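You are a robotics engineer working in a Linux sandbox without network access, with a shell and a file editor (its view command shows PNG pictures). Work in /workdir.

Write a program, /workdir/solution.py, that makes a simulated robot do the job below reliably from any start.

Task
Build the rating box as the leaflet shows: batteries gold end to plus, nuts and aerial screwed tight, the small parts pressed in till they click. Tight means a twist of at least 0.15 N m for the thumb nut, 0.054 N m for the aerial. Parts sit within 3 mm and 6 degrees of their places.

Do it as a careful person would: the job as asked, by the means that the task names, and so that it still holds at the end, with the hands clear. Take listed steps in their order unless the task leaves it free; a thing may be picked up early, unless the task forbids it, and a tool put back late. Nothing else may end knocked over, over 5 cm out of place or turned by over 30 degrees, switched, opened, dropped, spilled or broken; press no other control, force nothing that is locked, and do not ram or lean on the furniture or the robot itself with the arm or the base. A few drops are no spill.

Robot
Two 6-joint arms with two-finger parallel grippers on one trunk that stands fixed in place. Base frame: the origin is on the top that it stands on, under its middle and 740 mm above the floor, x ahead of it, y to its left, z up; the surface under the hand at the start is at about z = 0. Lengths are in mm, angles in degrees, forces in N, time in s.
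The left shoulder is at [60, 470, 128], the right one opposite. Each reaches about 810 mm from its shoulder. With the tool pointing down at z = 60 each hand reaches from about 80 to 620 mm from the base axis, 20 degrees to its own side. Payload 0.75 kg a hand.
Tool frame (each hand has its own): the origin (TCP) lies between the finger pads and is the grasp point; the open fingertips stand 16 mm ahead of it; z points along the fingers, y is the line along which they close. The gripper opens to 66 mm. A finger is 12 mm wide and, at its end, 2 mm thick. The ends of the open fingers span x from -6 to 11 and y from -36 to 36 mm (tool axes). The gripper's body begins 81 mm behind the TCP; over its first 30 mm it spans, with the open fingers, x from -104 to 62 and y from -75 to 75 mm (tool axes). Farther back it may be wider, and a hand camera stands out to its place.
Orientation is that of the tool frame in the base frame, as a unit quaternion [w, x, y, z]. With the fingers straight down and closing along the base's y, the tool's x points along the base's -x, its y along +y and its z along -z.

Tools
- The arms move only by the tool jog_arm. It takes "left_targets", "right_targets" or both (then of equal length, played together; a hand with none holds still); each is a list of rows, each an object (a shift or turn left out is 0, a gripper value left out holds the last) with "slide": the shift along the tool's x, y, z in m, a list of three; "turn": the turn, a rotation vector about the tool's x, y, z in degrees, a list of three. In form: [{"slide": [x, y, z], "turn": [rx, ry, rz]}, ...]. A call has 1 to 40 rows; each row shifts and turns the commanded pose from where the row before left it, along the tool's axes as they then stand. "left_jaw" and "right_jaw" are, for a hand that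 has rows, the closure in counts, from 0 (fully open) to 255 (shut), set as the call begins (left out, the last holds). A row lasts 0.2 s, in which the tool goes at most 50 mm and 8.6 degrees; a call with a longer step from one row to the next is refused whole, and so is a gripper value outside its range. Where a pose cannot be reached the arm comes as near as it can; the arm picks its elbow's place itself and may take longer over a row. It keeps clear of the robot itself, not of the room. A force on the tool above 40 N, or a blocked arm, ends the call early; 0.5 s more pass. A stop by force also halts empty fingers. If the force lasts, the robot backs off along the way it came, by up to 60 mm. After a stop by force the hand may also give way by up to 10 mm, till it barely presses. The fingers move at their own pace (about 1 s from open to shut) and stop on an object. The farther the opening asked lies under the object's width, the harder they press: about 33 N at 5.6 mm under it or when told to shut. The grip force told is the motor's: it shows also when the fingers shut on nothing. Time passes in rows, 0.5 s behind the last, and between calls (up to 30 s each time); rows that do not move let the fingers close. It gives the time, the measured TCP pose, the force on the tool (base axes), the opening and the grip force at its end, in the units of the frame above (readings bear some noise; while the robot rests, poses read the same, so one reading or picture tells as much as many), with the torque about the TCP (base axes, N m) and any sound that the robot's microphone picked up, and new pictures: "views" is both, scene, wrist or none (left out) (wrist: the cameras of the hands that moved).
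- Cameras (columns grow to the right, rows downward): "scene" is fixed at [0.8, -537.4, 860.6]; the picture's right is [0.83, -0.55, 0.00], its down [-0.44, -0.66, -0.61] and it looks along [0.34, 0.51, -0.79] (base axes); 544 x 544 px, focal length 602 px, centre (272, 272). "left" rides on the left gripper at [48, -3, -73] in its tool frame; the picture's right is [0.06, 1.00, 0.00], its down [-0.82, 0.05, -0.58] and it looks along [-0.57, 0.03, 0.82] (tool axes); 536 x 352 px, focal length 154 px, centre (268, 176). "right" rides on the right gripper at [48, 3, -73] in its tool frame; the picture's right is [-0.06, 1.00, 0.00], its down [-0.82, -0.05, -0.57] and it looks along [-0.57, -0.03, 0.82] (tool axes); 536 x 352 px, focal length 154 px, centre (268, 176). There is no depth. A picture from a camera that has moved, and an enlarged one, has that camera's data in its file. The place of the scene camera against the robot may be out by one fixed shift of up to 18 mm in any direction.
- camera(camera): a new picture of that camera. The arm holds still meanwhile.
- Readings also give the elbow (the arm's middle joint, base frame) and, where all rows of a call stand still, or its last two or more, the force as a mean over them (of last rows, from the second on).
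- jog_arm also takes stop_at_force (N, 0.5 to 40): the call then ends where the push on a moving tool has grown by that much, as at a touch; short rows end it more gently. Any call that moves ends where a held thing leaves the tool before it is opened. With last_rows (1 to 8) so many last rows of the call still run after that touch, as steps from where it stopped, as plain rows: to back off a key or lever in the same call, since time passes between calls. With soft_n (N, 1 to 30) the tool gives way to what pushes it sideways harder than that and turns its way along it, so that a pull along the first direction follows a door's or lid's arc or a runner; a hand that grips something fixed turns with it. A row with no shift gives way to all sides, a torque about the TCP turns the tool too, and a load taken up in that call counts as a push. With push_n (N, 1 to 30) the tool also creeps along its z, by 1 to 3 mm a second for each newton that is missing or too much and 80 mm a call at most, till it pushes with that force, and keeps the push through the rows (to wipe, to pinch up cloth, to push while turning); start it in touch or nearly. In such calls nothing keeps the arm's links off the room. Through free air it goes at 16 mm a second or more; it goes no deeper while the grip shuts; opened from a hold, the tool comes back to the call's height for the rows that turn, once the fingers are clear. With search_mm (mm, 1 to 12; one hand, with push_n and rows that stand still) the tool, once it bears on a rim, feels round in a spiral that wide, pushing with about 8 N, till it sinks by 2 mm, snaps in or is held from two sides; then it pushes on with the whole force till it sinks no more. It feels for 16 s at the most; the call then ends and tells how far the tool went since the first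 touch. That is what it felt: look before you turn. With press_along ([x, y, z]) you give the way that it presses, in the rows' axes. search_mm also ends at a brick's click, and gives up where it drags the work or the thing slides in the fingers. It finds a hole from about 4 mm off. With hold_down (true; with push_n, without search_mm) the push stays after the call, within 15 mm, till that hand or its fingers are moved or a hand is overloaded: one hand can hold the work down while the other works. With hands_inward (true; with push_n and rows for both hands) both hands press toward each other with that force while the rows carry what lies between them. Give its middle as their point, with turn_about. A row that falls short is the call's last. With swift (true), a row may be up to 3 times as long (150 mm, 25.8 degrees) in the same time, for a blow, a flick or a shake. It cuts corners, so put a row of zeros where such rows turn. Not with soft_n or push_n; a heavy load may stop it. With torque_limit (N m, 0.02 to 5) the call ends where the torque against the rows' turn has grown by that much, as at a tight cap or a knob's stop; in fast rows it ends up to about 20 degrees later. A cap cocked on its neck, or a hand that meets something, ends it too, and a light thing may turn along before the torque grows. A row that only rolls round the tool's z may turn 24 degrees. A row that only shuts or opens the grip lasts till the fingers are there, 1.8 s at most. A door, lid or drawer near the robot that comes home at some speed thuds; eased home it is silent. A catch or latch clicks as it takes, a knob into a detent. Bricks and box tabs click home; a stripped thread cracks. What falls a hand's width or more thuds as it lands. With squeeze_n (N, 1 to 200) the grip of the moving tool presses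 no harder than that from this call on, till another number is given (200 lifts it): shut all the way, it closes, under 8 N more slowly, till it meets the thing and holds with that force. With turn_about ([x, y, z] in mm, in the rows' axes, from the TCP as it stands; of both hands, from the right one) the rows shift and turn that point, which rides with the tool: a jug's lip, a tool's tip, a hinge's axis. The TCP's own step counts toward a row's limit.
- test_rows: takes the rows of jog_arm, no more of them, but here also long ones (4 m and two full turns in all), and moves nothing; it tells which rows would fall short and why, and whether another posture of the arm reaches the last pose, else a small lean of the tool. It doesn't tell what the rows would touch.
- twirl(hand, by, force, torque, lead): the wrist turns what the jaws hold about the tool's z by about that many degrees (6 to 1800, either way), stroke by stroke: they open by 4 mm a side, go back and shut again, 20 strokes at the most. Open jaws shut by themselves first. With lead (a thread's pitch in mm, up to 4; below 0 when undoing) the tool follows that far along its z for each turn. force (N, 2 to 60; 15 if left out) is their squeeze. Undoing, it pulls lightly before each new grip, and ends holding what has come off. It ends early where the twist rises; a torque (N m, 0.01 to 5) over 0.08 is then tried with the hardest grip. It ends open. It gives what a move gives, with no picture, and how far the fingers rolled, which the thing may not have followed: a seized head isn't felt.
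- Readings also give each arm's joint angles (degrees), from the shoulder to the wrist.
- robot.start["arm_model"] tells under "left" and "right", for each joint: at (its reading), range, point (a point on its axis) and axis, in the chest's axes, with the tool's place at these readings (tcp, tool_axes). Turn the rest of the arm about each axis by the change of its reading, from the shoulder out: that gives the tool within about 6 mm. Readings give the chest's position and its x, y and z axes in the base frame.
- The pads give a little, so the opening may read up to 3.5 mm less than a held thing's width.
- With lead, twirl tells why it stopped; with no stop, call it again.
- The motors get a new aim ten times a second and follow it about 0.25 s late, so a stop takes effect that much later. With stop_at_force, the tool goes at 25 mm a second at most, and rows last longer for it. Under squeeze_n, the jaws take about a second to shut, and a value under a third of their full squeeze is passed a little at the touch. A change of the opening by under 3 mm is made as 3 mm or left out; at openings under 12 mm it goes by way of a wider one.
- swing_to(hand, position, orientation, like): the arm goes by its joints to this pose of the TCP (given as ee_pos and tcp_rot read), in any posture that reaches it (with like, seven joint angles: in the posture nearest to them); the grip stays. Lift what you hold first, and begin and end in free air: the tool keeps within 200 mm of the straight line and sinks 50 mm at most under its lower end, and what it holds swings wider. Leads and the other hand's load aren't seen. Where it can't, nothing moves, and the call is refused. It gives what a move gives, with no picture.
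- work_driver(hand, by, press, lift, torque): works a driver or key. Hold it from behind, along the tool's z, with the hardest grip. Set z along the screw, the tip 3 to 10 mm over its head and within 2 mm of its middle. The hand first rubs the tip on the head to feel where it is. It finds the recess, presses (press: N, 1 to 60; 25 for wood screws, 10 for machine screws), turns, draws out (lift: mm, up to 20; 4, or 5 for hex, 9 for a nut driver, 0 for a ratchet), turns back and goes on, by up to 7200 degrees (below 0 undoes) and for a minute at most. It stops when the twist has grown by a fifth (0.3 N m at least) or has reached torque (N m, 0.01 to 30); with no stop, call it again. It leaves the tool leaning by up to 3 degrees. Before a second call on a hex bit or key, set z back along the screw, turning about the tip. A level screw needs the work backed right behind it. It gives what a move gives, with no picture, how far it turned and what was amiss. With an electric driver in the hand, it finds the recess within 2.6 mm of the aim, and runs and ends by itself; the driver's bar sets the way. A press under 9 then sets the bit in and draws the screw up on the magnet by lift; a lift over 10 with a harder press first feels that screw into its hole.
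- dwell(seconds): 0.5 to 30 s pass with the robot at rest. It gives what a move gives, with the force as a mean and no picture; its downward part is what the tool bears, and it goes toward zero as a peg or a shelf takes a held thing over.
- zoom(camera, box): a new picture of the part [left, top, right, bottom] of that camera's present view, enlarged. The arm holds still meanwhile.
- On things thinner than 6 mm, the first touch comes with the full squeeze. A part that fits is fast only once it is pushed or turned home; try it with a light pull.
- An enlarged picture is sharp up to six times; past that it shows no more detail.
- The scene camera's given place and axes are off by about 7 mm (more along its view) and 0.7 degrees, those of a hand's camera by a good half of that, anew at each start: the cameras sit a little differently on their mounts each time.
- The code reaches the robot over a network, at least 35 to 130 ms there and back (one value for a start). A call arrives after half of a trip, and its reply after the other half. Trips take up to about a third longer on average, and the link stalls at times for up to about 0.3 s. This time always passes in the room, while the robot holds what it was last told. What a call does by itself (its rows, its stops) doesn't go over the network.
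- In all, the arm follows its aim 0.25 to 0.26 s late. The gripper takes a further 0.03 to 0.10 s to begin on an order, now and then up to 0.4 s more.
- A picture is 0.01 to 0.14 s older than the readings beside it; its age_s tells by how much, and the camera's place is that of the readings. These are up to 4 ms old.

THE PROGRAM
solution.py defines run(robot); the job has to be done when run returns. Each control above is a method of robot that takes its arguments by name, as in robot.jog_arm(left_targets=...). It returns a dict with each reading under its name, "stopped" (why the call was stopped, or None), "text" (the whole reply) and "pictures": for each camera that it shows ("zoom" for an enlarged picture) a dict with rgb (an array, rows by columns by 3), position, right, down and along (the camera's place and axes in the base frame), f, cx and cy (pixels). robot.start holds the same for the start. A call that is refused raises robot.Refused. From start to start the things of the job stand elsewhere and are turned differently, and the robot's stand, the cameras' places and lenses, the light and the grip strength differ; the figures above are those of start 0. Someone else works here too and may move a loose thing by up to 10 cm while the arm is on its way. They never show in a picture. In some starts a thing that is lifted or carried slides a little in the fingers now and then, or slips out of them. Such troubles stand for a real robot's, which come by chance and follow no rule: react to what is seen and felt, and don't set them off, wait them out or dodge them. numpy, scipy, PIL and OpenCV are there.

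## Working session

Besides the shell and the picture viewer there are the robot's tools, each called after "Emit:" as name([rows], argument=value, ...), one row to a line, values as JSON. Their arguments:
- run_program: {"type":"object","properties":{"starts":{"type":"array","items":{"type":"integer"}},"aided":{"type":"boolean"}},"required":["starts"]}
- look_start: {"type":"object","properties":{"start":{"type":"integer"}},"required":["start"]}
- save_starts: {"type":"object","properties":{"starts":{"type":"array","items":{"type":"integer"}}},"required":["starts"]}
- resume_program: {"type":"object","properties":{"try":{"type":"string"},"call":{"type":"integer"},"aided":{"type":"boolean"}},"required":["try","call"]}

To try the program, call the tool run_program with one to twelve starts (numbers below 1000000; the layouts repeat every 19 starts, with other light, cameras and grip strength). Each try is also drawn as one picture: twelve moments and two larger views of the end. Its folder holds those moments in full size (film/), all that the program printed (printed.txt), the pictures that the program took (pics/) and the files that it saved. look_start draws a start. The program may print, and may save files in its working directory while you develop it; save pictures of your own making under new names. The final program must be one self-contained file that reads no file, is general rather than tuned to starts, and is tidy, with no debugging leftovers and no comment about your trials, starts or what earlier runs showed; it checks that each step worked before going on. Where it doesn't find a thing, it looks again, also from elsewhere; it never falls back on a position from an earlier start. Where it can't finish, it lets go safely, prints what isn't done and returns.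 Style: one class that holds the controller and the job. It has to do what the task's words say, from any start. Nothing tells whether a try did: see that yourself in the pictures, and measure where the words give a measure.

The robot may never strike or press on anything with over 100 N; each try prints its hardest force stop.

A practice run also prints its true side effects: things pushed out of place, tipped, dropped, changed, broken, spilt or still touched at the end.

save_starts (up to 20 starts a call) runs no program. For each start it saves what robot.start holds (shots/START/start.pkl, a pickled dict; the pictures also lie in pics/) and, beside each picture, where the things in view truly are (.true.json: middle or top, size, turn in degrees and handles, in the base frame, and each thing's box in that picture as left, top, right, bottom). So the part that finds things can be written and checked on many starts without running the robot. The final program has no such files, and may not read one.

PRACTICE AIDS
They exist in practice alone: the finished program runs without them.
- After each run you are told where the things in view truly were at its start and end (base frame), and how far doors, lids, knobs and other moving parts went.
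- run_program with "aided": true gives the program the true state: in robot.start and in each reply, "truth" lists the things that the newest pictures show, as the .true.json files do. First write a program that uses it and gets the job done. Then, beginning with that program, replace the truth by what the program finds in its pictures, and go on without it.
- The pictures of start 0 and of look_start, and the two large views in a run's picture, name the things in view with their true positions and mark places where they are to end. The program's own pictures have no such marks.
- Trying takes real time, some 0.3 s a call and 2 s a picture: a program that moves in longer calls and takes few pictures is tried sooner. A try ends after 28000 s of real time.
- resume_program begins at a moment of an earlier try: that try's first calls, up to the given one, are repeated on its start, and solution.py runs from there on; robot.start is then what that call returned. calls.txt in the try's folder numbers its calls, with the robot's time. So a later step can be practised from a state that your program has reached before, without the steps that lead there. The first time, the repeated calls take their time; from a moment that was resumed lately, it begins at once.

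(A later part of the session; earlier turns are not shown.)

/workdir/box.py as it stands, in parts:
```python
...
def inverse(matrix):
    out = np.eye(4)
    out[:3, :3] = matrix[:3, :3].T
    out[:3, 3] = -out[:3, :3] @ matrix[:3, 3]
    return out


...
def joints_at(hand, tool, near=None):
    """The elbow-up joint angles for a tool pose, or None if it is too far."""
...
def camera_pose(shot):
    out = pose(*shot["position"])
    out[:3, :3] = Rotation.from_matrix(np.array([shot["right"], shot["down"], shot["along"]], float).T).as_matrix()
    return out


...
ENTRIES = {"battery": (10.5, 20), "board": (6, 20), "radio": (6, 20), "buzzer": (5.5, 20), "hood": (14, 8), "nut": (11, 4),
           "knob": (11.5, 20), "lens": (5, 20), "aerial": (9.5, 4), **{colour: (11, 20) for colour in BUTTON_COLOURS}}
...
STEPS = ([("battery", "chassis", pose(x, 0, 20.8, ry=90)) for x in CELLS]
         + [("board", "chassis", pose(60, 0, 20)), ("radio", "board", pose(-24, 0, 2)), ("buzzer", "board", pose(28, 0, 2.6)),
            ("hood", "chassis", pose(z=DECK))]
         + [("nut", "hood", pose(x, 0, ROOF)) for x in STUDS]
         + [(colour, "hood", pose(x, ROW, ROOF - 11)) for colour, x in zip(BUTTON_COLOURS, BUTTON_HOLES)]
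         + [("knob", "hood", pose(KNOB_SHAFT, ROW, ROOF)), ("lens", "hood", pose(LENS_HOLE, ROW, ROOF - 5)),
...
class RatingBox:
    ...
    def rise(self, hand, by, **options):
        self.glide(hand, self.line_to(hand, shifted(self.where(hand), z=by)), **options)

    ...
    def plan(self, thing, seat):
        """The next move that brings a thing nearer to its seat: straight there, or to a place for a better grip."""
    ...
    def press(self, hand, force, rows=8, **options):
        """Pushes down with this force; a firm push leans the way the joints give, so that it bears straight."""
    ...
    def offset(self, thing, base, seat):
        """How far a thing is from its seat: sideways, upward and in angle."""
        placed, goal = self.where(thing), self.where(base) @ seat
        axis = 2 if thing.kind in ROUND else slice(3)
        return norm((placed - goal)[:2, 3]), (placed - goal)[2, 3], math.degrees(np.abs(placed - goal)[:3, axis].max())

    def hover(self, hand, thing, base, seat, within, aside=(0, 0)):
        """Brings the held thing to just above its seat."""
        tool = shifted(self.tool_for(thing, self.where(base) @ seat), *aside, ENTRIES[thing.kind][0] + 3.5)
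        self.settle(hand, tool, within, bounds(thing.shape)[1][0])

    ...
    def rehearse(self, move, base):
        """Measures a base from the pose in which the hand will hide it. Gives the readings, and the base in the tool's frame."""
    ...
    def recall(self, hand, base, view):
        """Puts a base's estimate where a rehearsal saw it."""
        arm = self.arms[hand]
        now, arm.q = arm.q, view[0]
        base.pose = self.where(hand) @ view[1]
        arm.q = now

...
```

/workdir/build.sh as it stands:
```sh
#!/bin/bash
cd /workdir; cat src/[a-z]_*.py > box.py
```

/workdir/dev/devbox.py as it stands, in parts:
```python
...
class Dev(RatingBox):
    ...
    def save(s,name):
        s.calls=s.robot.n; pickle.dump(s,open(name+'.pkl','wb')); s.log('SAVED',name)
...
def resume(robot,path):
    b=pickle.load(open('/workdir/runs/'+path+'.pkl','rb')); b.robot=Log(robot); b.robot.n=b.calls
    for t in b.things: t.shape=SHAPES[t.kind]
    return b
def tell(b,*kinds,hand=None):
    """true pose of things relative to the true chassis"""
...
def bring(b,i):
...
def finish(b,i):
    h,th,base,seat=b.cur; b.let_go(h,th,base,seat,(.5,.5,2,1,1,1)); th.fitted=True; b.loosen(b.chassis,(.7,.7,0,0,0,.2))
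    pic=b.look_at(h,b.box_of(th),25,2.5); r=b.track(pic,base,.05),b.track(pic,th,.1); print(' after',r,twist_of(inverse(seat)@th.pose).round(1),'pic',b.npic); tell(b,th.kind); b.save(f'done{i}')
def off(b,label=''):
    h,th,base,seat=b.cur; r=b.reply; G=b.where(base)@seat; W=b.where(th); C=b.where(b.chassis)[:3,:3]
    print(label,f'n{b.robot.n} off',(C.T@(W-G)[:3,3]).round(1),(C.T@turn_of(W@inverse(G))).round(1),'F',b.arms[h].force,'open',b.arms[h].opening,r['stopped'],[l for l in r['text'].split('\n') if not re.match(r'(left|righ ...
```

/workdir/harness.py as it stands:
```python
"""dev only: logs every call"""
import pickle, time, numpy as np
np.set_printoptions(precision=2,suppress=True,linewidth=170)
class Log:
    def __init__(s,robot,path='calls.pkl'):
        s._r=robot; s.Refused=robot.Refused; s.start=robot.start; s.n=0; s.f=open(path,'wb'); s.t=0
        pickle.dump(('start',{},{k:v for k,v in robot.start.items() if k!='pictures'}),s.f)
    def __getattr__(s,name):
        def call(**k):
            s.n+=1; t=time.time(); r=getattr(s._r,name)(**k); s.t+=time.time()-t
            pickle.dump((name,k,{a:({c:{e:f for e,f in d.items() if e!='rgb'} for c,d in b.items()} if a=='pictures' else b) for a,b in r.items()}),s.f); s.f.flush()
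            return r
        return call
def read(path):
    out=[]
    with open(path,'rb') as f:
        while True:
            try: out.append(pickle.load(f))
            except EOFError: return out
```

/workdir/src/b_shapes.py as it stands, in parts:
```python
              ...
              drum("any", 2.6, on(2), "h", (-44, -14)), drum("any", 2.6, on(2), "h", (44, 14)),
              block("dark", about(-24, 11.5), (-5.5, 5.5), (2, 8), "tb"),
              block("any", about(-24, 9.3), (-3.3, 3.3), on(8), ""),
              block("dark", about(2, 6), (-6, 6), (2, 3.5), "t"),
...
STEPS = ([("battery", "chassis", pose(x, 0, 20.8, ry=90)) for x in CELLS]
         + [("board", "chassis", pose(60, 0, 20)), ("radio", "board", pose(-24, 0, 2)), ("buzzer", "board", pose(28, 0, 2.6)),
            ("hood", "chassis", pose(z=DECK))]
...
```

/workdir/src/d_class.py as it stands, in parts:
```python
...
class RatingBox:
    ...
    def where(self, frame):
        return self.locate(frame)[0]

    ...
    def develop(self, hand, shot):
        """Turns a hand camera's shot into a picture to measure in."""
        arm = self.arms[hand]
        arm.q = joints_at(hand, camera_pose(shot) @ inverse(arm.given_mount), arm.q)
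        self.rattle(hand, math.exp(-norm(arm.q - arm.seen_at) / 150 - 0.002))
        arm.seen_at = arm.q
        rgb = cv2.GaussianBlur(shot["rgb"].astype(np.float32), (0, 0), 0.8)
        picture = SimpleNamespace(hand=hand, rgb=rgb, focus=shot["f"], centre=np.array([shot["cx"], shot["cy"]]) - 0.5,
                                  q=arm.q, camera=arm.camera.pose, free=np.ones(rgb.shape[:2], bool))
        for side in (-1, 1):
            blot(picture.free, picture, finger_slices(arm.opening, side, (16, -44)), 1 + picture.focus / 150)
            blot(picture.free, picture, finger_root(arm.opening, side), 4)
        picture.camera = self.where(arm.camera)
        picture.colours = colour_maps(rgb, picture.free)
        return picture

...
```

```bash
cd /workdir; python - <<'E'
p='/workdir/src/d_class.py'; s=open(p).read()
s=s.replace('''        arm.q = joints_at(hand, camera_pose(shot) @ inverse(arm.given_mount), arm.q)
''','')
open(p,'w').write(s)
E
./build.sh; cat > solution.py <<'E'
import sys; sys.path[:0]=['/workdir/dev']
from devbox import *
def run(robot):
    b=resume(robot,'021_start2/done2')
    for i in (3,4,5):
        if i==5:
            m=b.plan(b.hood,b.where(b.chassis)@STEPS[5][2]); view=b.rehearse(m,b.chassis)
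            sight=b.sight; b.sight=lambda h,th,base,seat:(sight(h,th,base,seat),b.recall(h,base,view))[0]; b.save=lambda n:0
        h,th,base,seat=bring(b,i); off(b,'hover')
        for k in range(4):
            b.press(h,4); off(b,'touch')
            if b.offset(th,base,seat)[1]<ENTRIES[th.kind][0]-2.5: break
            b.sight(h,th,base,seat); off(b,'seen'); b.rise(h,8); b.hover(h,th,base,seat,.7); off(b,'hover')
        else: return
        for f in (12,20,28) if i<5 else (6,12):
            r=b.press(h,f); off(b,f'press{f}')
            if r.get('heard'): break
        if i==5: del b.sight,b.save
        finish(b,i)
E
```

```text
(no output)
```

Emit:
resume_program(try="021_start2", call=110, aided=true)

```text
start 2: the program ran to its end; ended at 293 s after 38 calls; force stops 0; side effects: rating radio is still touched; picture: runs/030_start2/film.png
truly, at the start (base frame, mm): rating box chassis middle [296.0, 46.0, 33.0], turned 90.0 degrees; circuit board middle [232.0, 347.0, 22.0], turned -108.0 degrees; rating box hood middle [393.0, 8.0, 28.0], turned 89.0 degrees; battery middle [373.0, 258.0, 15.0], turned -94.0 degrees; battery middle [423.0, 255.0, 15.0], turned -94.0 degrees; radio module middle [356.0, 328.0, 8.0], turned 180.0 degrees; buzzer middle [468.0, 161.0, 8.0], turned 106.0 degrees; thumb nut middle [134.0, -181.0, 9.0], turned -107.0 degrees; thumb nut middle [282.0, -194.0, 9.0], turned -138.0 degrees; red push button middle [337.0, -233.0, 12.0], turned 146.0 degrees; orange push button middle [92.0, -297.0, 12.0], turned 159.0 degrees; yellow push button middle [410.0, -228.0, 12.0], turned 18.0 degrees; green push button middle [196.0, 2.0, 12.0], turned -51.0 degrees; blue push button middle [503.0,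 -268.0, 12.0], turned 147.0 degrees; volume knob middle [312.0, -350.0, 9.0], turned 124.0 degrees; lamp lens middle [226.0, -312.0, 10.0], turned 95.0 degrees
truly, at the end (base frame, mm): rating box chassis middle [296.0, 46.0, 33.0], turned 90.0 degrees; circuit board middle [297.0, 106.0, 24.0], turned 89.0 degrees; rating box hood middle [393.0, 8.0, 28.0], turned 89.0 degrees; battery middle [295.0, -62.0, 21.0], turned 90.0 degrees; battery middle [295.0, 2.0, 21.0], turned 89.0 degrees; radio module middle [296.0, 82.0, 41.0], turned 88.0 degrees; thumb nut middle [134.0, -181.0, 9.0], turned -107.0 degrees; thumb nut middle [282.0, -194.0, 9.0], turned -138.0 degrees; red push button middle [337.0, -233.0, 12.0], turned 146.0 degrees; orange push button middle [92.0, -297.0, 12.0], turned 159.0 degrees; yellow push button middle [410.0, -228.0, 12.0], turned 18.0 degrees; green push button middle [196.0, 2.0, 12.0], turned -51.0 degrees; blue push button middle [503.0, -268.0, 12.0], turned 147.0 degrees; volume knob middle [312.0, -350.0, 9.0], turned 124.0 degrees; lamp lens middle [226.0, -312.0, 10.0], turned 95.0 degrees; aerial middle [217.0, -252.0, 42.0], turned -155.0 degrees
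3 radio left final True pick True opening 20.8 pic 36
(True, True) in hand [-0.1 -0.1 -0.4 -1.2  0.8 -0.9] pic 38
hover n126 off [ 0.4 -0.   8.5] [ 0.1 -0.1  0.1] F [ 0.1 -0.1  0.7] open 20.8 None []
touch n127 off [-0.5 -0.   4.4] [0.  0.  0.1] F [-0.8  1.3  5.6] open 20.8 None []
seen n128 off [-0.4 -0.2  4.4] [-0.4 -0.2  0.3] F [-0.8  1.3  5.6] open 20.8 None []
hover n131 off [0.2 0.  9.3] [-0.1 -0.1 -0. ] F [-0.7  0.   0.4] open 20.8 None []
touch n132 off [-0.5 -0.1  4.5] [-0.1  0.1  0. ] F [-1.8  0.7  5.1] open 20.8 None []
seen n133 off [-1.1 -0.2  4.6] [-0.5  0.1  0.2] F [-1.8  0.7  5.1] open 20.8 None []
hover n137 off [-0.4 -0.1  9.3] [-0. -0. -0.] F [0.6 0.6 0.8] open 20.8 None []
touch n138 off [-1.  -0.4  4.7] [-0.   0.1  0.1] F [-0.9  1.2  6.3] open 20.8 None []
seen n139 off [-1.4 -0.3  4.8] [-0.2  0.1  0.2] F [-0.9  1.2  6.3] open 20.8 None []
hover n141 off [0.1 0.2 9.8] [ 0.1 -0.1 -0.2] F [0.1 0.7 0.2] open 20.8 None []
touch n142 off [-1.3 -0.6  5.2] [-0.1  0.2 -0.1] F [ 0.4 -2.1  4.1] open 20.8 None []
seen n143 off [-1.4 -1.2  5.2] [-0.4  0.1 -0. ] F [ 0.4 -2.1  4.1] open 20.8 None []
hover n148 off [-0.3 -0.2  9.6] [-0.1  0.2 -0.2] F [ 0.7  0.1 -0.3] open 20.8 None []
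```

```bash
cd /workdir; cat > solution.py <<'E'
import sys; sys.path[:0]=['/workdir/dev']
from devbox import *
def run(robot):
    b=resume(robot,'030_start2/hover3'); h,th,base,seat=b.cur
    for f in (4,7,10,13,16,20):
        r=b.press(h,f); off(b,f'press{f}')
        if r.get('heard'): break
    b.sight(h,th,base,seat); off(b,'seen')
    finish(b,3)
E
```

```text
(no output)
```

Emit:
resume_program(try="030_start2", call=126, aided=true)

```text
start 2: the program ran to its end; ended at 257 s after 10 calls; force stops 0; side effects: none; picture: runs/031_start2/film.png
truly, at the start (base frame, mm): rating box chassis middle [296.0, 46.0, 33.0], turned 90.0 degrees; circuit board middle [232.0, 347.0, 22.0], turned -108.0 degrees; rating box hood middle [393.0, 8.0, 28.0], turned 89.0 degrees; battery middle [373.0, 258.0, 15.0], turned -94.0 degrees; battery middle [423.0, 255.0, 15.0], turned -94.0 degrees; radio module middle [356.0, 328.0, 8.0], turned 180.0 degrees; buzzer middle [468.0, 161.0, 8.0], turned 106.0 degrees; thumb nut middle [134.0, -181.0, 9.0], turned -107.0 degrees; thumb nut middle [282.0, -194.0, 9.0], turned -138.0 degrees; red push button middle [337.0, -233.0, 12.0], turned 146.0 degrees; orange push button middle [92.0, -297.0, 12.0], turned 159.0 degrees; yellow push button middle [410.0, -228.0, 12.0], turned 18.0 degrees; green push button middle [196.0, 2.0, 12.0], turned -51.0 degrees; blue push button middle [503.0, -268.0, 12.0], turned 147.0 degrees; volume knob middle [312.0, -350.0, 9.0], turned 124.0 degrees; lamp lens middle [226.0, -312.0, 10.0], turned 95.0 degrees
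truly, at the end (base frame, mm): rating box chassis middle [296.0, 46.0, 33.0], turned 90.0 degrees; circuit board middle [296.0, 106.0, 24.0], turned 90.0 degrees; rating box hood middle [393.0, 8.0, 28.0], turned 89.0 degrees; battery middle [295.0, -62.0, 21.0], turned 90.0 degrees; battery middle [296.0, 2.0, 21.0], turned 89.0 degrees; radio module middle [296.0, 82.0, 31.0], turned 89.0 degrees; thumb nut middle [134.0, -181.0, 9.0], turned -107.0 degrees; thumb nut middle [282.0, -194.0, 9.0], turned -138.0 degrees; red push button middle [337.0, -233.0, 12.0], turned 146.0 degrees; orange push button middle [92.0, -297.0, 12.0], turned 159.0 degrees; yellow push button middle [410.0, -228.0, 12.0], turned 18.0 degrees; green push button middle [196.0, 2.0, 12.0], turned -51.0 degrees; blue push button middle [503.0, -268.0, 12.0], turned 147.0 degrees; volume knob middle [312.0, -350.0, 9.0], turned 124.0 degrees; lamp lens middle [226.0, -312.0, 10.0], turned 95.0 degrees; aerial middle [217.0, -252.0, 42.0], turned -155.0 degrees
press4 n127 off [-0.5  0.1  4.4] [0.  0.  0.1] F [-0.6  0.1  5.4] open 20.8 None []
press7 n128 off [-0.9 -0.1  3.6] [-0.   0.2  0.1] F [-1.5  0.4  7.8] open 20.8 None []
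press10 n129 off [-0.9 -0.1  3.5] [-0.   0.2  0.1] F [-1.3 -0.2 10.4] open 20.8 None []
press13 n130 off [-0.8 -0.2  3.4] [-0.2  0.5  0.1] F [-2.2  2.4 13.4] open 20.8 None []
press16 n131 off [-0.7 -0.2  0.1] [-0.5  0.9  0.2] F [-0.9  0.2 14.3] open 20.8 None ['heard: snap']
seen n132 off [-0.7 -0.2  0.3] [-0.9  1.4  0.4] F [-0.9  0.2 14.3] open 20.8 None ['heard: snap']
 after (True, True) [-0.4  0.5  0.6  1.7  0.3 -0.9] pic 40
  chassis [296.0, 46.0, 33.0] 90.0 | radio module [36.  0. 31.] -1.0 2
```

```bash
cd /workdir; sed -i 's/pose(-24, 0, 2)/pose(-24.3, 0, 2)/; s/block("dark", about(-24, 11.5), (-5.5, 5.5), (2, 8), "tb")/block("dark", about(-24.3, 11.4), (-5.55, 5.55), (2, 7.6), "tb")/; s/block("any", about(-24, 9.3), (-3.3, 3.3), on(8), "")/block("any", about(-24.3, 9.3), (-3.3, 3.3), on(7.6), "")/' src/b_shapes.py; ./build.sh; grep SAVED runs/031*/log.txt; cat > solution.py <<'E'
import sys; sys.path[:0]=['/workdir/dev']
from devbox import *
def run(robot):
    b=resume(robot,'031_start2/done3')
    for i in (4,5):
        if i==5:
            m=b.plan(b.hood,b.where(b.chassis)@STEPS[5][2]); view=b.rehearse(m,b.chassis)
            sight=b.sight; b.sight=lambda h,th,base,seat:(sight(h,th,base,seat),b.recall(h,base,view))[0]; b.save=lambda n:0
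        h,th,base,seat=bring(b,i); off(b,'hover')
        if i==5: del b.sight,b.save; b.save('hover5'); tell(b,'hood')
        for f in (7,14,20,28) if i<5 else (3,6,10):
            r=b.press(h,f); off(b,f'press{f}')
            if r.get('heard'): break
        if i==5 and b.offset(th,base,seat)[1]>4: return
        finish(b,i)
E
```

```text
136 SAVED done3
```

Emit:
resume_program(try="031_start2", call=136, aided=true)

```text
start 2: the program ran to its end; ended at 384 s after 56 calls; force stops 0; side effects: rating hood is still touched; picture: runs/032_start2/film.png
truly, at the start (base frame, mm): rating box chassis middle [296.0, 46.0, 33.0], turned 90.0 degrees; circuit board middle [232.0, 347.0, 22.0], turned -108.0 degrees; rating box hood middle [393.0, 8.0, 28.0], turned 89.0 degrees; battery middle [373.0, 258.0, 15.0], turned -94.0 degrees; battery middle [423.0, 255.0, 15.0], turned -94.0 degrees; radio module middle [356.0, 328.0, 8.0], turned 180.0 degrees; buzzer middle [468.0, 161.0, 8.0], turned 106.0 degrees; thumb nut middle [134.0, -181.0, 9.0], turned -107.0 degrees; thumb nut middle [282.0, -194.0, 9.0], turned -138.0 degrees; red push button middle [337.0, -233.0, 12.0], turned 146.0 degrees; orange push button middle [92.0, -297.0, 12.0], turned 159.0 degrees; yellow push button middle [410.0, -228.0, 12.0], turned 18.0 degrees; green push button middle [196.0, 2.0, 12.0], turned -51.0 degrees; blue push button middle [503.0, -268.0, 12.0], turned 147.0 degrees; volume knob middle [312.0, -350.0, 9.0], turned 124.0 degrees; lamp lens middle [226.0, -312.0, 10.0], turned 95.0 degrees
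truly, at the end (base frame, mm): rating box chassis middle [296.0, 46.0, 33.0], turned 90.0 degrees; circuit board middle [295.0, 106.0, 24.0], turned 90.0 degrees; rating box hood middle [296.0, 49.0, 53.0], turned 90.0 degrees; battery middle [295.0, -62.0, 21.0], turned 90.0 degrees; battery middle [296.0, 2.0, 21.0], turned 89.0 degrees; radio module middle [295.0, 82.0, 31.0], turned 89.0 degrees; buzzer middle [296.0, 134.0, 31.0], turned 37.0 degrees; thumb nut middle [134.0, -181.0, 9.0], turned -107.0 degrees; thumb nut middle [282.0, -194.0, 9.0], turned -138.0 degrees; red push button middle [337.0, -233.0, 12.0], turned 146.0 degrees; orange push button middle [92.0, -297.0, 12.0], turned 159.0 degrees; green push button middle [196.0, 2.0, 12.0], turned -51.0 degrees; blue push button middle [503.0, -268.0, 12.0], turned 147.0 degrees; volume knob middle [312.0, -350.0, 9.0], turned 124.0 degrees; lamp lens middle [226.0, -312.0, 10.0], turned 95.0 degrees; aerial middle [217.0, -252.0, 42.0], turned -155.0 degrees
4 buzzer left final True pick True opening 16.5 pic 42
(True, True) in hand [-0.8  0.1 -1.1  0.7  3.5 -0.2] pic 44
hover n155 off [0.2 0.4 8.8] [ 0.1 -0.1  0.1] F [-0.7 -0.4  1. ] open 16.5 None []
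press7 n156 off [-1.1 -0.5 -0.1] [-0.2  0.2  0.1] F [-0.9  0.7 10.4] open 16.5 None []
press14 n157 off [-1.  -0.3 -0.7] [-0.8  1.1  0. ] F [-1.6  0.5 15.9] open 16.5 None ['heard: snap']
 after (True, True) [ 0.1  0.2  0.3  0.1 -0.2  0. ] pic 45
  chassis [296.0, 46.0, 33.0] 90.0 | buzzer [88.  0. 31.] -53.0 0 
5 hood right final True pick True opening 55.4 pic 50
(True, None) in hand [-0.5 -0.  -2.5  0.5 -0.2  0.1] pic 52
hover n188 off [ 0.3 -0.4 17.4] [-0.  -0.   0.1] F [-0.4  0.3 -1. ] open 55.4 None []
  chassis [296.0, 46.0, 33.0] 90.0 | rating box hood [ 2.  0. 55.] 0.0 0 
press3 n190 off [ 1.1 -0.5 15.1] [-0.  -0.3  0.1] F [ 0.  -0.9  0.7] open 55.4 None []
press6 n191 off [ 1.1 -0.5 15.1] [-0.  -0.3  0.1] F [0.8 0.7 4.6] open 55.4 None []
press10 n192 off [ 1.3 -0.6 15. ] [-0.  -0.3  0.1] F [-1.6 -1.5  8.3] open 55.4 None []
```

```bash
cd /workdir; wc -l src/*.py dev/*.py solution.py; cat src/a_head.py src/b_shapes.py
```

```text
   188 src/a_head.py
   263 src/b_shapes.py
   292 src/c_vision.py
   268 src/d_class.py
   126 src/e_motion.py
   118 src/f_survey.py
    87 src/g_plan.py
   120 src/h_handle.py
    21 dev/bench.py
    20 dev/data.py
    87 dev/devbox.py
    25 dev/dims.py
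    17 dev/fing.py
    50 dev/fing2.py
    18 dev/lf.py
    14 dev/ov.py
    21 dev/pl.py
    44 dev/sv.py
    24 dev/sv2.py
    25 dev/sv3.py
    11 dev/t.py
    15 solution.py
  1854 total
"""Builds the rating box with two soft arms, guided by the cameras on the hands."""
import math
import re
from types import SimpleNamespace

import cv2
import numpy as np
from scipy.linalg import block_diag
from scipy.spatial.transform import Rotation

# Lengths are in mm, angles in degrees, forces in N. Poses are 4 x 4 matrices.

# ---------------------------------------------------------------- poses


def rotation(vector):
    """The rotation matrix of a rotation vector."""
    return cv2.Rodrigues(np.radians(np.asarray(vector, float)))[0]


def turn_of(matrix):
    """The rotation vector of a rotation matrix or pose."""
    return Rotation.from_matrix(matrix[:3, :3]).as_rotvec(degrees=True)


def pose(x=0.0, y=0.0, z=0.0, rx=0.0, ry=0.0, rz=0.0):
    """A shift together with a rotation vector."""
    out = np.eye(4)
    out[:3, :3] = rotation((rx, ry, rz))
    out[:3, 3] = x, y, z
    return out


def twist_of(matrix):
    """The six numbers that pose() makes this pose from."""
    return np.concatenate([matrix[:3, 3], turn_of(matrix)])


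def inverse(matrix):
    out = np.eye(4)
    out[:3, :3] = matrix[:3, :3].T
    out[:3, 3] = -out[:3, :3] @ matrix[:3, 3]
    return out


def carry(matrix, points):
    return np.asarray(points, float) @ matrix[:3, :3].T + matrix[:3, 3]


def shifted(matrix, x=0.0, y=0.0, z=0.0):
    """The pose moved along the base axes."""
    return pose(x, y, z) @ matrix


def heading(matrix):
    return math.degrees(math.atan2(matrix[1, 0], matrix[0, 0]))


def wrap(angle):
    return (angle + 180.0) % 360.0 - 180.0


def norm(vector):
    return float(np.linalg.norm(vector))


def pointing_down(x, y, z, yaw=0.0, pitch=0.0):
    """A tool pose with the fingers down; pitch leans it about the closing axis."""
    return pose(x, y, z, rz=yaw) @ pose(ry=180.0 + pitch)


# ---------------------------------------------------------------- the arms

SIDE = {"left": 1.0, "right": -1.0}
OTHER = {"left": "right", "right": "left"}
SHOULDER = {"left": np.array([60.0, 470.0, 128.0]), "right": np.array([60.0, -470.0, 128.0])}
UPPER_ARM = (59.55, 300.0)
FOREARM = 300.0
WRIST_TO_TCP = 199.7
JOINT_LOW = np.array([-170.0, -100.0, 20.0, -170.0, -100.0, -168.0])
JOINT_HIGH = np.array([170.0, 67.0, 172.0, 170.0, 122.0, 168.0])
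FRICTION = np.array([0.35, 0.68, 0.33, 0.12, 0.12, 0.38])  # lag of a moving joint behind its aim
SAG = np.array([0.0, 0.13, 0.08, 1.0, 1.5, 0.0])  # degrees for each N m of weight
FULL_OPENING = 66.0
FINGERTIP = 16.0


def arm_frames(hand, q):
    """The tool's pose at these joint angles, and a point and the direction of each axis."""
    side = SIDE[hand]
    shoulder = SHOULDER[hand]
    waist = rotation((0, 0, -side * q[0]))
    elbow = shoulder + waist @ rotation((0, q[1], 0)) @ (UPPER_ARM[0], 0, UPPER_ARM[1])
    forearm = waist @ rotation((0, q[1] + q[2] - 90, 0))
    wrist = elbow + FOREARM * forearm[:, 0]
    rolled = forearm @ rotation((-side * q[3], 0, 0))
    palm = rolled @ rotation((0, q[4], 0)) @ rotation((-side * q[5], 0, 0))
    tool = np.eye(4)
    tool[:3, :3] = palm[:, ::-1] * (-1, 1, 1)
    tool[:3, 3] = wrist + WRIST_TO_TCP * palm[:, 0]
    points = np.array([shoulder, shoulder, elbow, wrist, wrist, wrist])
    axes = np.array([(0, 0, -side), waist[:, 1], waist[:, 1], -side * forearm[:, 0],
                     rolled[:, 1], -side * palm[:, 0]])
    return tool, points, axes


def tool_at(hand, q):
    return arm_frames(hand, q)[0]


def joints_at(hand, tool, near=None):
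    """The elbow-up joint angles for a tool pose, or None if it is too far."""
    side = SIDE[hand]
    x, y, z = tool[:3, 3] - WRIST_TO_TCP * tool[:3, 2] - SHOULDER[hand]
    upper = math.hypot(*UPPER_ARM)
    span = math.sqrt(x * x + y * y + z * z)
    if not 20.0 < span < upper + FOREARM:
        return None
    lift = math.atan2(z, math.hypot(x, y))
    at_shoulder = math.acos((upper ** 2 + span ** 2 - FOREARM ** 2) / (2 * upper * span))
    at_wrist = math.acos((FOREARM ** 2 + span ** 2 - upper ** 2) / (2 * FOREARM * span))
    q1 = -side * math.degrees(math.atan2(y, x))
    q2 = math.degrees(math.atan2(UPPER_ARM[1], UPPER_ARM[0]) - lift - at_shoulder)
    q3 = math.degrees(at_wrist - lift) + 90 - q2
    forearm = rotation((0, 0, -side * q1)) @ rotation((0, q2 + q3 - 90, 0))
    palm = forearm.T @ (tool[:3, 2::-1] * (1, 1, -1))
    q4 = -side * math.degrees(math.atan2(palm[1, 0], -palm[2, 0]))
    q5 = math.degrees(math.acos(np.clip(palm[0, 0], -1, 1)))
    q6 = -side * math.degrees(math.atan2(palm[0, 1], palm[0, 2]))
    q = np.array([q1, q2, q3, q4, q5, q6])
    if near is not None:
        flipped = np.array([q1, q2, q3, wrap(q4 + 180), -q5, wrap(q6 + 180)])
        q = min((q, flipped), key=lambda option: norm(wrap(option - near)))
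        q = near + wrap(q - near)
    return q


def weight_torques(hand, q):
    """What the arm's own weight puts on each joint, in N m."""
    tool, points, axes = arm_frames(hand, q)
    masses = ((0.8, 0.3 * points[1] + 0.7 * points[2], 2), (0.75, 0.45 * points[2] + 0.55 * points[3], 3),
              (0.9, carry(tool, (-15, 0, -105)), 6))
    torques = np.zeros(6)
    for mass, centre, joints in masses:
        arms = (centre - points[:joints]) / 1000
        torques[:joints] += 9.81 * mass * (arms[:, 0] * axes[:joints, 1] - arms[:, 1] * axes[:joints, 0])
    return torques


def joint_effects(hand, q):
    """How the tool shifts and turns, in base axes, for a degree at each joint."""
    tool, points, axes = arm_frames(hand, q)
    return np.vstack([np.radians(np.cross(axes, tool[:3, 3] - points)).T, axes.T])


def read_joints(hand, reply):
    """The joint angles that agree best with the rounded readings of joints and tool."""
    q = np.delete(np.array(reply[hand + "_joint angles"], float), 2)
    w, x, y, z = reply[hand + "_tcp_rot"]
    tool = tool_at(hand, q)
    turn = turn_of(Rotation.from_quat([x, y, z, w]).as_matrix() @ tool[:3, :3].T)
    miss = np.concatenate([reply[hand + "_ee_pos"] - tool[:3, 3], turn])
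    weights = np.array([0.5, 0.5, 0.5, 0.9, 0.9, 0.9])
    effects = joint_effects(hand, q) * weights[:, None]
    return q + np.linalg.solve(effects.T @ effects + np.eye(6), effects.T @ (miss * weights))


def levered(effects, offset):
    """Shifts and turns of a frame, as they show at a point this far from its origin."""
    return np.vstack([effects[:3] + np.radians(np.cross(effects[3:].T, offset)).T, effects[3:]])


def rows_between(hand, start, end, pace):
    """The rows of jog_arm that lead straight from one set of joint angles to another."""
    count = 1
    while True:
        tools = [tool_at(hand, q) for q in np.linspace(start, end, count + 1)]
        steps = np.array([twist_of(inverse(one) @ two) for one, two in zip(tools, tools[1:])])
        excess = max(np.linalg.norm(steps[:, :3], axis=1).max() / pace, np.linalg.norm(steps[:, 3:], axis=1).max() / 8.3)
        if excess <= 1:
            return [{"slide": (step[:3] / 1000).tolist(), "turn": step[3:].tolist()} for step in steps]
        count = math.ceil(count * excess)


def camera_pose(shot):
    out = pose(*shot["position"])
    out[:3, :3] = Rotation.from_matrix(np.array([shot["right"], shot["down"], shot["along"]], float).T).as_matrix()
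    return out


# ---------------------------------------------------------------- shapes


def block(colour, x, y, z, edges="tv"):
    """A box. Its edges to look for: t top rim, b bottom rim, v uprights, h rim of a hole."""
    low, high = np.array([x, y, z], float).T
    return SimpleNamespace(round=False, low=low, high=high, colour=colour, edges=edges)


def drum(colour, radius, z, edges="tbv", at=(0.0, 0.0)):
    """A cylinder along z."""
    solid = block(colour, (at[0] - radius, at[0] + radius), (at[1] - radius, at[1] + radius), z, edges)
    solid.round, solid.radius, solid.centre = True, radius, np.array(at, float)
    return solid


def about(middle, half):
    return middle - half, middle + half


def on(height):
    """The z range of a mark or a hole drawn on a face."""
    return height - 0.5, height + 0.02


def corners(low, high):
    return np.array([(x, y, z) for x in (low[0], high[0]) for y in (low[1], high[1]) for z in (low[2], high[2])])


def rim_points(solid, top):
    """Points whose hull is the solid, cut off at this height."""
    if not solid.round:
        return corners(solid.low, (*solid.high[:2], top))
    angles = np.linspace(0, 2 * math.pi, 12, endpoint=False)
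    rim = solid.centre + solid.radius * np.column_stack([np.cos(angles), np.sin(angles)])
    return np.array([(*point, z) for point in rim for z in (solid.low[2], top)])


def bounds(shape):
    return np.min([solid.low for solid in shape], 0), np.max([solid.high for solid in shape], 0)


def middle_of(shape, placed):
    return carry(placed, np.mean(bounds(shape), 0))


def first_hit(shape, origins, rays):
    """How many ray lengths away each ray enters the shape (inf if never), and which solid."""
    rays = np.where(np.abs(rays) < 1e-9, 1e-9, rays)
    origins = np.broadcast_to(origins, rays.shape)
    depths = np.empty((len(shape), len(rays)))
    for index, solid in enumerate(shape):
        one, two = (solid.low - origins) / rays, (solid.high - origins) / rays
        enter, leave = np.minimum(one, two).max(1), np.maximum(one, two).min(1)
        if solid.round:
            offset = origins[:, :2] - solid.centre
            square = (rays[:, :2] ** 2).sum(1)
            middle = -(offset * rays[:, :2]).sum(1) / square
            half = np.sqrt(np.maximum(middle ** 2 - ((offset ** 2).sum(1) - solid.radius ** 2) / square, 0))
            enter, leave = np.maximum(enter, middle - half), np.minimum(leave, middle + half)
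        depths[index] = np.where((leave > enter) & (leave > 0), enter, np.inf)
    return depths.min(0), depths.argmin(0)


def hidden(shape, points, eye):
    """Which points the shape hides from the eye, all in the shape's frame."""
    rays = points - eye
    return first_hit(shape, eye, rays)[0] < 1 - 0.7 / np.linalg.norm(rays, axis=1)


def distance_to(shape, points):
    """The distance of each point from the shape, below zero inside it."""
    nearest = np.full(len(points), np.inf)
    for solid in shape:
        gaps = np.maximum(solid.low - points, points - solid.high)
        if solid.round:
            gaps = np.column_stack([np.hypot(*(points[:, :2] - solid.centre).T) - solid.radius, gaps[:, 2]])
        nearest = np.minimum(nearest, np.linalg.norm(np.maximum(gaps, 0), axis=1) + np.minimum(gaps.max(1), 0))
    return nearest


def along_line(start, end, step):
    """Points along a line, each followed by the line's direction."""
    start, end = np.asarray(start, float), np.asarray(end, float)
    length = norm(end - start)
    count = int(np.clip(length / step, 1, 110))
    shares = (np.arange(count)[:, None] + 0.5) / count
    return np.hstack([start + shares * (end - start), np.tile((end - start) / length, (count, 1))])


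def outline(shape, eye, step):
    """Points, directions and the edge's number along the edges that the eye can see, in the shape's frame."""
    edges = []
    for solid in shape:
        rims = [z for flag, z in (("t", solid.high[2]), ("h", solid.high[2]), ("b", solid.low[2])) if flag in solid.edges]
        if solid.round:
            way = eye[:2] - solid.centre
            facing = math.atan2(way[1], way[0])
            arc = 1.7 if "h" in solid.edges else math.pi
            count = int(np.clip(2 * arc * solid.radius / step, 6, 48))
            angles = facing + arc * (2 * (np.arange(count) + 0.5) / count - 1)
            cos, sin, zero = np.cos(angles), np.sin(angles), np.zeros(count)
            lines = [np.column_stack([solid.centre[0] + solid.radius * cos, solid.centre[1] + solid.radius * sin,
                                      zero + z, -sin, cos, zero]) for z in rims]
            graze = math.acos(min(1.0, solid.radius / norm(way)))
            feet = [solid.centre + solid.radius * np.array([math.cos(angle), math.sin(angle)])
                    for angle in (facing - graze, facing + graze)]
        else:
            feet = corners(solid.low, solid.high)[[0, 2, 6, 4], :2]
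            lines = [along_line((*feet[i - 1], z), (*feet[i], z), step) for z in rims for i in range(4)]
        if "v" in solid.edges:
            lines += [along_line((*foot, solid.low[2]), (*foot, solid.high[2]), step) for foot in feet]
        edges += [np.column_stack([line, np.full(len(line), len(edges) + number)]) for number, line in enumerate(lines)]
    edges = np.vstack(edges)
    return edges[~hidden(shape, edges[:, :3], eye)]


def finger_edges(opening):
    """The edges of both fingers that show against the table, in the tool's frame."""
    lines = []
    for side in (-1, 1):
        for start, end, step in (((9.3, 2.8, 13.7), (15.2, 16.2, -16.2), 2.0), ((7.4, -0.1, 16.0), (0.5, -0.1, 16.0), 1.0),
                                 ((-2.1, 0.2, 13.0), (-17.7, 4.6, -29.7), 2.5)):
            ends = (np.array([start, end]) + (0, opening / 2, 0)) * (1, side, 1)
            lines.append(along_line(*ends, step))
    return np.pad(np.vstack(lines), ((0, 0), (0, 1)))


def finger_core(lines, opening):
    """For each point on a finger's edge, a point well inside that finger."""
    return np.column_stack([np.full(len(lines), 2.0), np.sign(lines[:, 1]) * (opening / 2 + 6), np.full(len(lines), -8.0)])


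def finger_slices(opening, side, heights):
    """The corners of a finger's cross sections at these z of the tool."""
    points = []
    for z in heights:
        back = FINGERTIP - z
        points += [(x, side * (opening / 2 + y), z) for x in (-1.0 - 0.365 * back, 8.9 + 0.2 * back)
                   for y in (0.1 * back, 1.8 + 0.447 * back)]
    return np.array(points)


def finger_root(opening, side):
    return corners((-30.0, opening / 2 + 6, -62.0), (28.0, opening / 2 + 60, -44.0)) * (1, side, 1)


def gripper_points(opening):
    """Points on the fingers, the gripper's body and the camera, in the tool's frame."""
    parts = []
    for side in (-1, 1):
        slices = finger_slices(opening, side, (16, 13, 10, 6, 2, -3, -9, -16, -24, -33, -44))
        parts += [slices, (slices[0::4] + slices[2::4]) / 2, (slices[1::4] + slices[3::4]) / 2,
                  np.clip(finger_root(opening, side), -75, 75)]
    body = np.mgrid[-104:62.1:16.6, -75:75.1:18.75, -111:-80:30].reshape(3, -1).T
    wrist = np.mgrid[-45:46:45, -45:46:45, -240:-139:50].reshape(3, -1).T
    return np.vstack(parts + [body, wrist, [(55, 0, -68)]])


# ---------------------------------------------------------------- the things of the job

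DECK = 9.3  # top of the chassis plate
ROOF = 43.7  # top of the hood, from its own foot
STUDS = (-152.0, 152.0)
CELLS = (-108.1, -44.1)
BUTTON_COLOURS = ("red", "orange", "yellow", "green", "blue")
BUTTON_HOLES = tuple(-74.0 + 35.0 * index for index in range(5))
ROW = 4.0  # y of the hood's row of holes
LEAFLET_LEAN = 60.0
KNOB_SHAFT, LENS_HOLE, AERIAL_STUD = -113.3, 98.0, 122.0

SHAPES = {
    "chassis": [block("dark", (-172, 172), (-36, 36), (0, DECK))]
    + [block("dark", about(x, 11.8), (-24.5, 24.5), (DECK, 12.2), "") for x in STUDS]
    + [drum("metal", 3.0, (12, 64.2), "v", (x, 0)) for x in STUDS]
    + [drum("pale", 4.1, (DECK, 20), "tv", (x, y)) for x in (16, 104) for y in (-14, 14)]
    + [drum("pale", 2.0, (20, 26), "v", at) for at in ((16, -14), (104, 14))]
    + [block("metal", about(x + end, 1.35), (-6.05, 6.05), (DECK, 24.4), "t") for x in CELLS for end in (-27.4, 27.4)]
    + [block("red", about(x + 21.1, 4.4), about(-16.2, 4.4), on(DECK), "t") for x in CELLS],
    "hood": [block("pale", (-167.2, 167.2), (-28.1, 28.1), (0, ROOF))]
    + [drum("dark", 10.1, on(ROOF), "h", (x, ROW)) for x in BUTTON_HOLES]
    + [drum("dark", 3.3, on(ROOF), "h", (x, 0)) for x in STUDS]
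    + [drum("dark", 4.6, on(ROOF), "h", (LENS_HOLE, ROW)),
       drum("brass", 2.5, (ROOF, 53), "v", (AERIAL_STUD, ROW)),
       drum("metal", 2.85, (ROOF, 55), "tv", (KNOB_SHAFT, ROW)),
       block("dark", (-91.3, 83.3), (-24, -13.4), on(ROOF), "t")],
    "leaflet": [block("pale", (0, 297), (-210, 210), (-3, 0))],
    "board": [block("green", (-52, 52), (-21, 21), (0, 2), "t"),
              drum("any", 2.6, on(2), "h", (-44, -14)), drum("any", 2.6, on(2), "h", (44, 14)),
              block("dark", about(-24.3, 11.4), (-5.55, 5.55), (2, 7.6), "tb"),
              block("any", about(-24.3, 9.3), (-3.3, 3.3), on(7.6), ""),
              block("dark", about(2, 6), (-6, 6), (2, 3.5), "t"),
              drum("dark", 6.2, (2, 8), "tbv", (28, 0))],
    "battery": [drum("blue", 7, (-24.9, 9.7)), drum("brass", 7, (9.7, 24.1), "tv")],
    "radio": [block("dark", (-9, 9), (-3, 3), (0, 6), ""), block("blue", (-13, 13), (-11, 11), (6, 8), "tb"),
              block("metal", (-12.15, 12.15), (-10.1, 10.1), (8, 16), "tv")],
    "buzzer": [drum("dark", 3.4, (0, 5.4), "v"), drum("dark", 8.8, (5.4, 15)), drum("pale", 1.7, on(15), "t")],
    "nut": [drum("brass", 7.1, (0, 7.3), "v"), drum("brass", 10.8, (7.3, 18)), drum("any", 2.8, on(18), "t")],
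    "knob": [drum("dark", 10.3, (0, 17.6), "tv"), drum("pale", 8.2, (17.6, 18.3), "t")],
    "lens": [drum("dark", 4.3, (1, 5), "bv"), drum("pale", 8.1, (5, 19), "bv")],
    "aerial": [drum("dark", 7.3, (0, 20), "tv"), drum("dark", 3.5, (20, 75), "tv")],
    "mast": [drum("dark", 60, (0, 50)), drum("dark", 42, (50, 900))],
    "arm base": [drum("dark", 108, (0, 22)), drum("dark", 72, (22, 170))],
}
SHAPES.update({colour: [drum(colour, 9.5, (0, 11), "v"), drum(colour, 13.2, (11, 19.3)), drum(colour, 10.5, (19.3, 23.6), "t")]
               for colour in BUTTON_COLOURS})

OWN_COLOUR = {"chassis": "dark", "hood": "pale", "board": "green", "battery": "blue", "radio": "pale",
              "buzzer": "dark", "nut": "brass", "knob": "dark", "lens": "pale", "aerial": "dark",
              **{colour: colour for colour in BUTTON_COLOURS}}
ROUND = ("battery", "buzzer", "nut", "knob", "lens", "aerial") + BUTTON_COLOURS
SCREWED = ("nut", "aerial")
KINDS = ("chassis", "hood", "board", "battery", "battery", "radio", "buzzer", "nut", "nut") + BUTTON_COLOURS + ("knob", "lens", "aerial")
LAID_OUT = {"board": pose(z=18), "battery": pose(z=15, ry=90), "lens": pose(z=20, rx=180),
            "aerial": pose(z=4)}

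# How each thing is held: its width, the height of the point between the pads, and that point in the tool's frame.
HOLDS = {"hood": (56.2, 31, (2, 0, 2)), "board": (42, 1, (3, 0, 11)), "battery": (14, 0, (3, 0, 12.5)),
         "radio": (22, 11, (3, 0, 11.5)), "buzzer": (17.6, 10, (3, 0, 11)), "nut": (21.6, 12.6, (0, 0, 8)),
         "knob": (20.6, 10, (3, 0, 10)), "lens": (16.2, 12, (3, 0, 12)), "aerial": (14.6, 16, (0, 0, 8)),
         **{colour: (26.4, 16, (3, 0, 13)) for colour in BUTTON_COLOURS}}
# How far above its seat each part first meets its base, and the push that takes it home.
ENTRIES = {"battery": (10.5, 20), "board": (6, 20), "radio": (6, 20), "buzzer": (5.5, 20), "hood": (14, 8), "nut": (11, 4),
           "knob": (11.5, 20), "lens": (5, 20), "aerial": (9.5, 4), **{colour: (11, 20) for colour in BUTTON_COLOURS}}
PITCHES = (0, -10, 10, -20, 20, -32, 35, -55)


def variants(kind, placed):
    """The poses that are as good as this one."""
    return [placed @ pose(rz=spin) for spin in range(0, 360, 15 if kind in ROUND else 180 if kind == "radio" else 360)]


def grips_of(kind, placed):
    """Ways to hold a thing that lies in this pose: a name for the grip, the thing's pose spun to suit it, the tool's pose."""
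    _, height, pad = HOLDS[kind]
    standing = kind in ROUND and abs(placed[2, 2]) > 0.8
    axis = placed[:3, 2 if kind in ROUND else 0]
    along = math.degrees(math.atan2(axis[1], axis[0]))
    for yaw in range(0, 360, 15) if standing else (along, along + 180):
        closing = placed[:3, :3].T @ rotation((0, 0, yaw))[:, 1]
        spun = placed @ pose(rz=math.degrees(math.atan2(-closing[0], closing[1]))) if kind in ROUND else placed
        for pitch in PITCHES:
            tool = pointing_down(*carry(placed, (0, 0, height)), yaw, pitch) @ pose(*np.negative(pad))
            yield (pitch, standing or yaw), spun, tool


def on_table(kind, shift, turn):
    """How far the pose of a thing on the table may be out, given that for its place and heading."""
    raised = kind in LAID_OUT and kind != "lens"
    lean = 0.7 if kind in ("battery", "aerial") else 0.05
    return shift, shift, 1.0 if raised else 0.2, lean, lean, turn


# The leaflet's steps: what goes where on which base.
STEPS = ([("battery", "chassis", pose(x, 0, 20.8, ry=90)) for x in CELLS]
         + [("board", "chassis", pose(60, 0, 20)), ("radio", "board", pose(-24.3, 0, 2)), ("buzzer", "board", pose(28, 0, 2.6)),
            ("hood", "chassis", pose(z=DECK))]
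         + [("nut", "hood", pose(x, 0, ROOF)) for x in STUDS]
         + [(colour, "hood", pose(x, ROW, ROOF - 11)) for colour, x in zip(BUTTON_COLOURS, BUTTON_HOLES)]
         + [("knob", "hood", pose(KNOB_SHAFT, ROW, ROOF)), ("lens", "hood", pose(LENS_HOLE, ROW, ROOF - 5)),
            ("aerial", "hood", pose(AERIAL_STUD, ROW, ROOF))])
```

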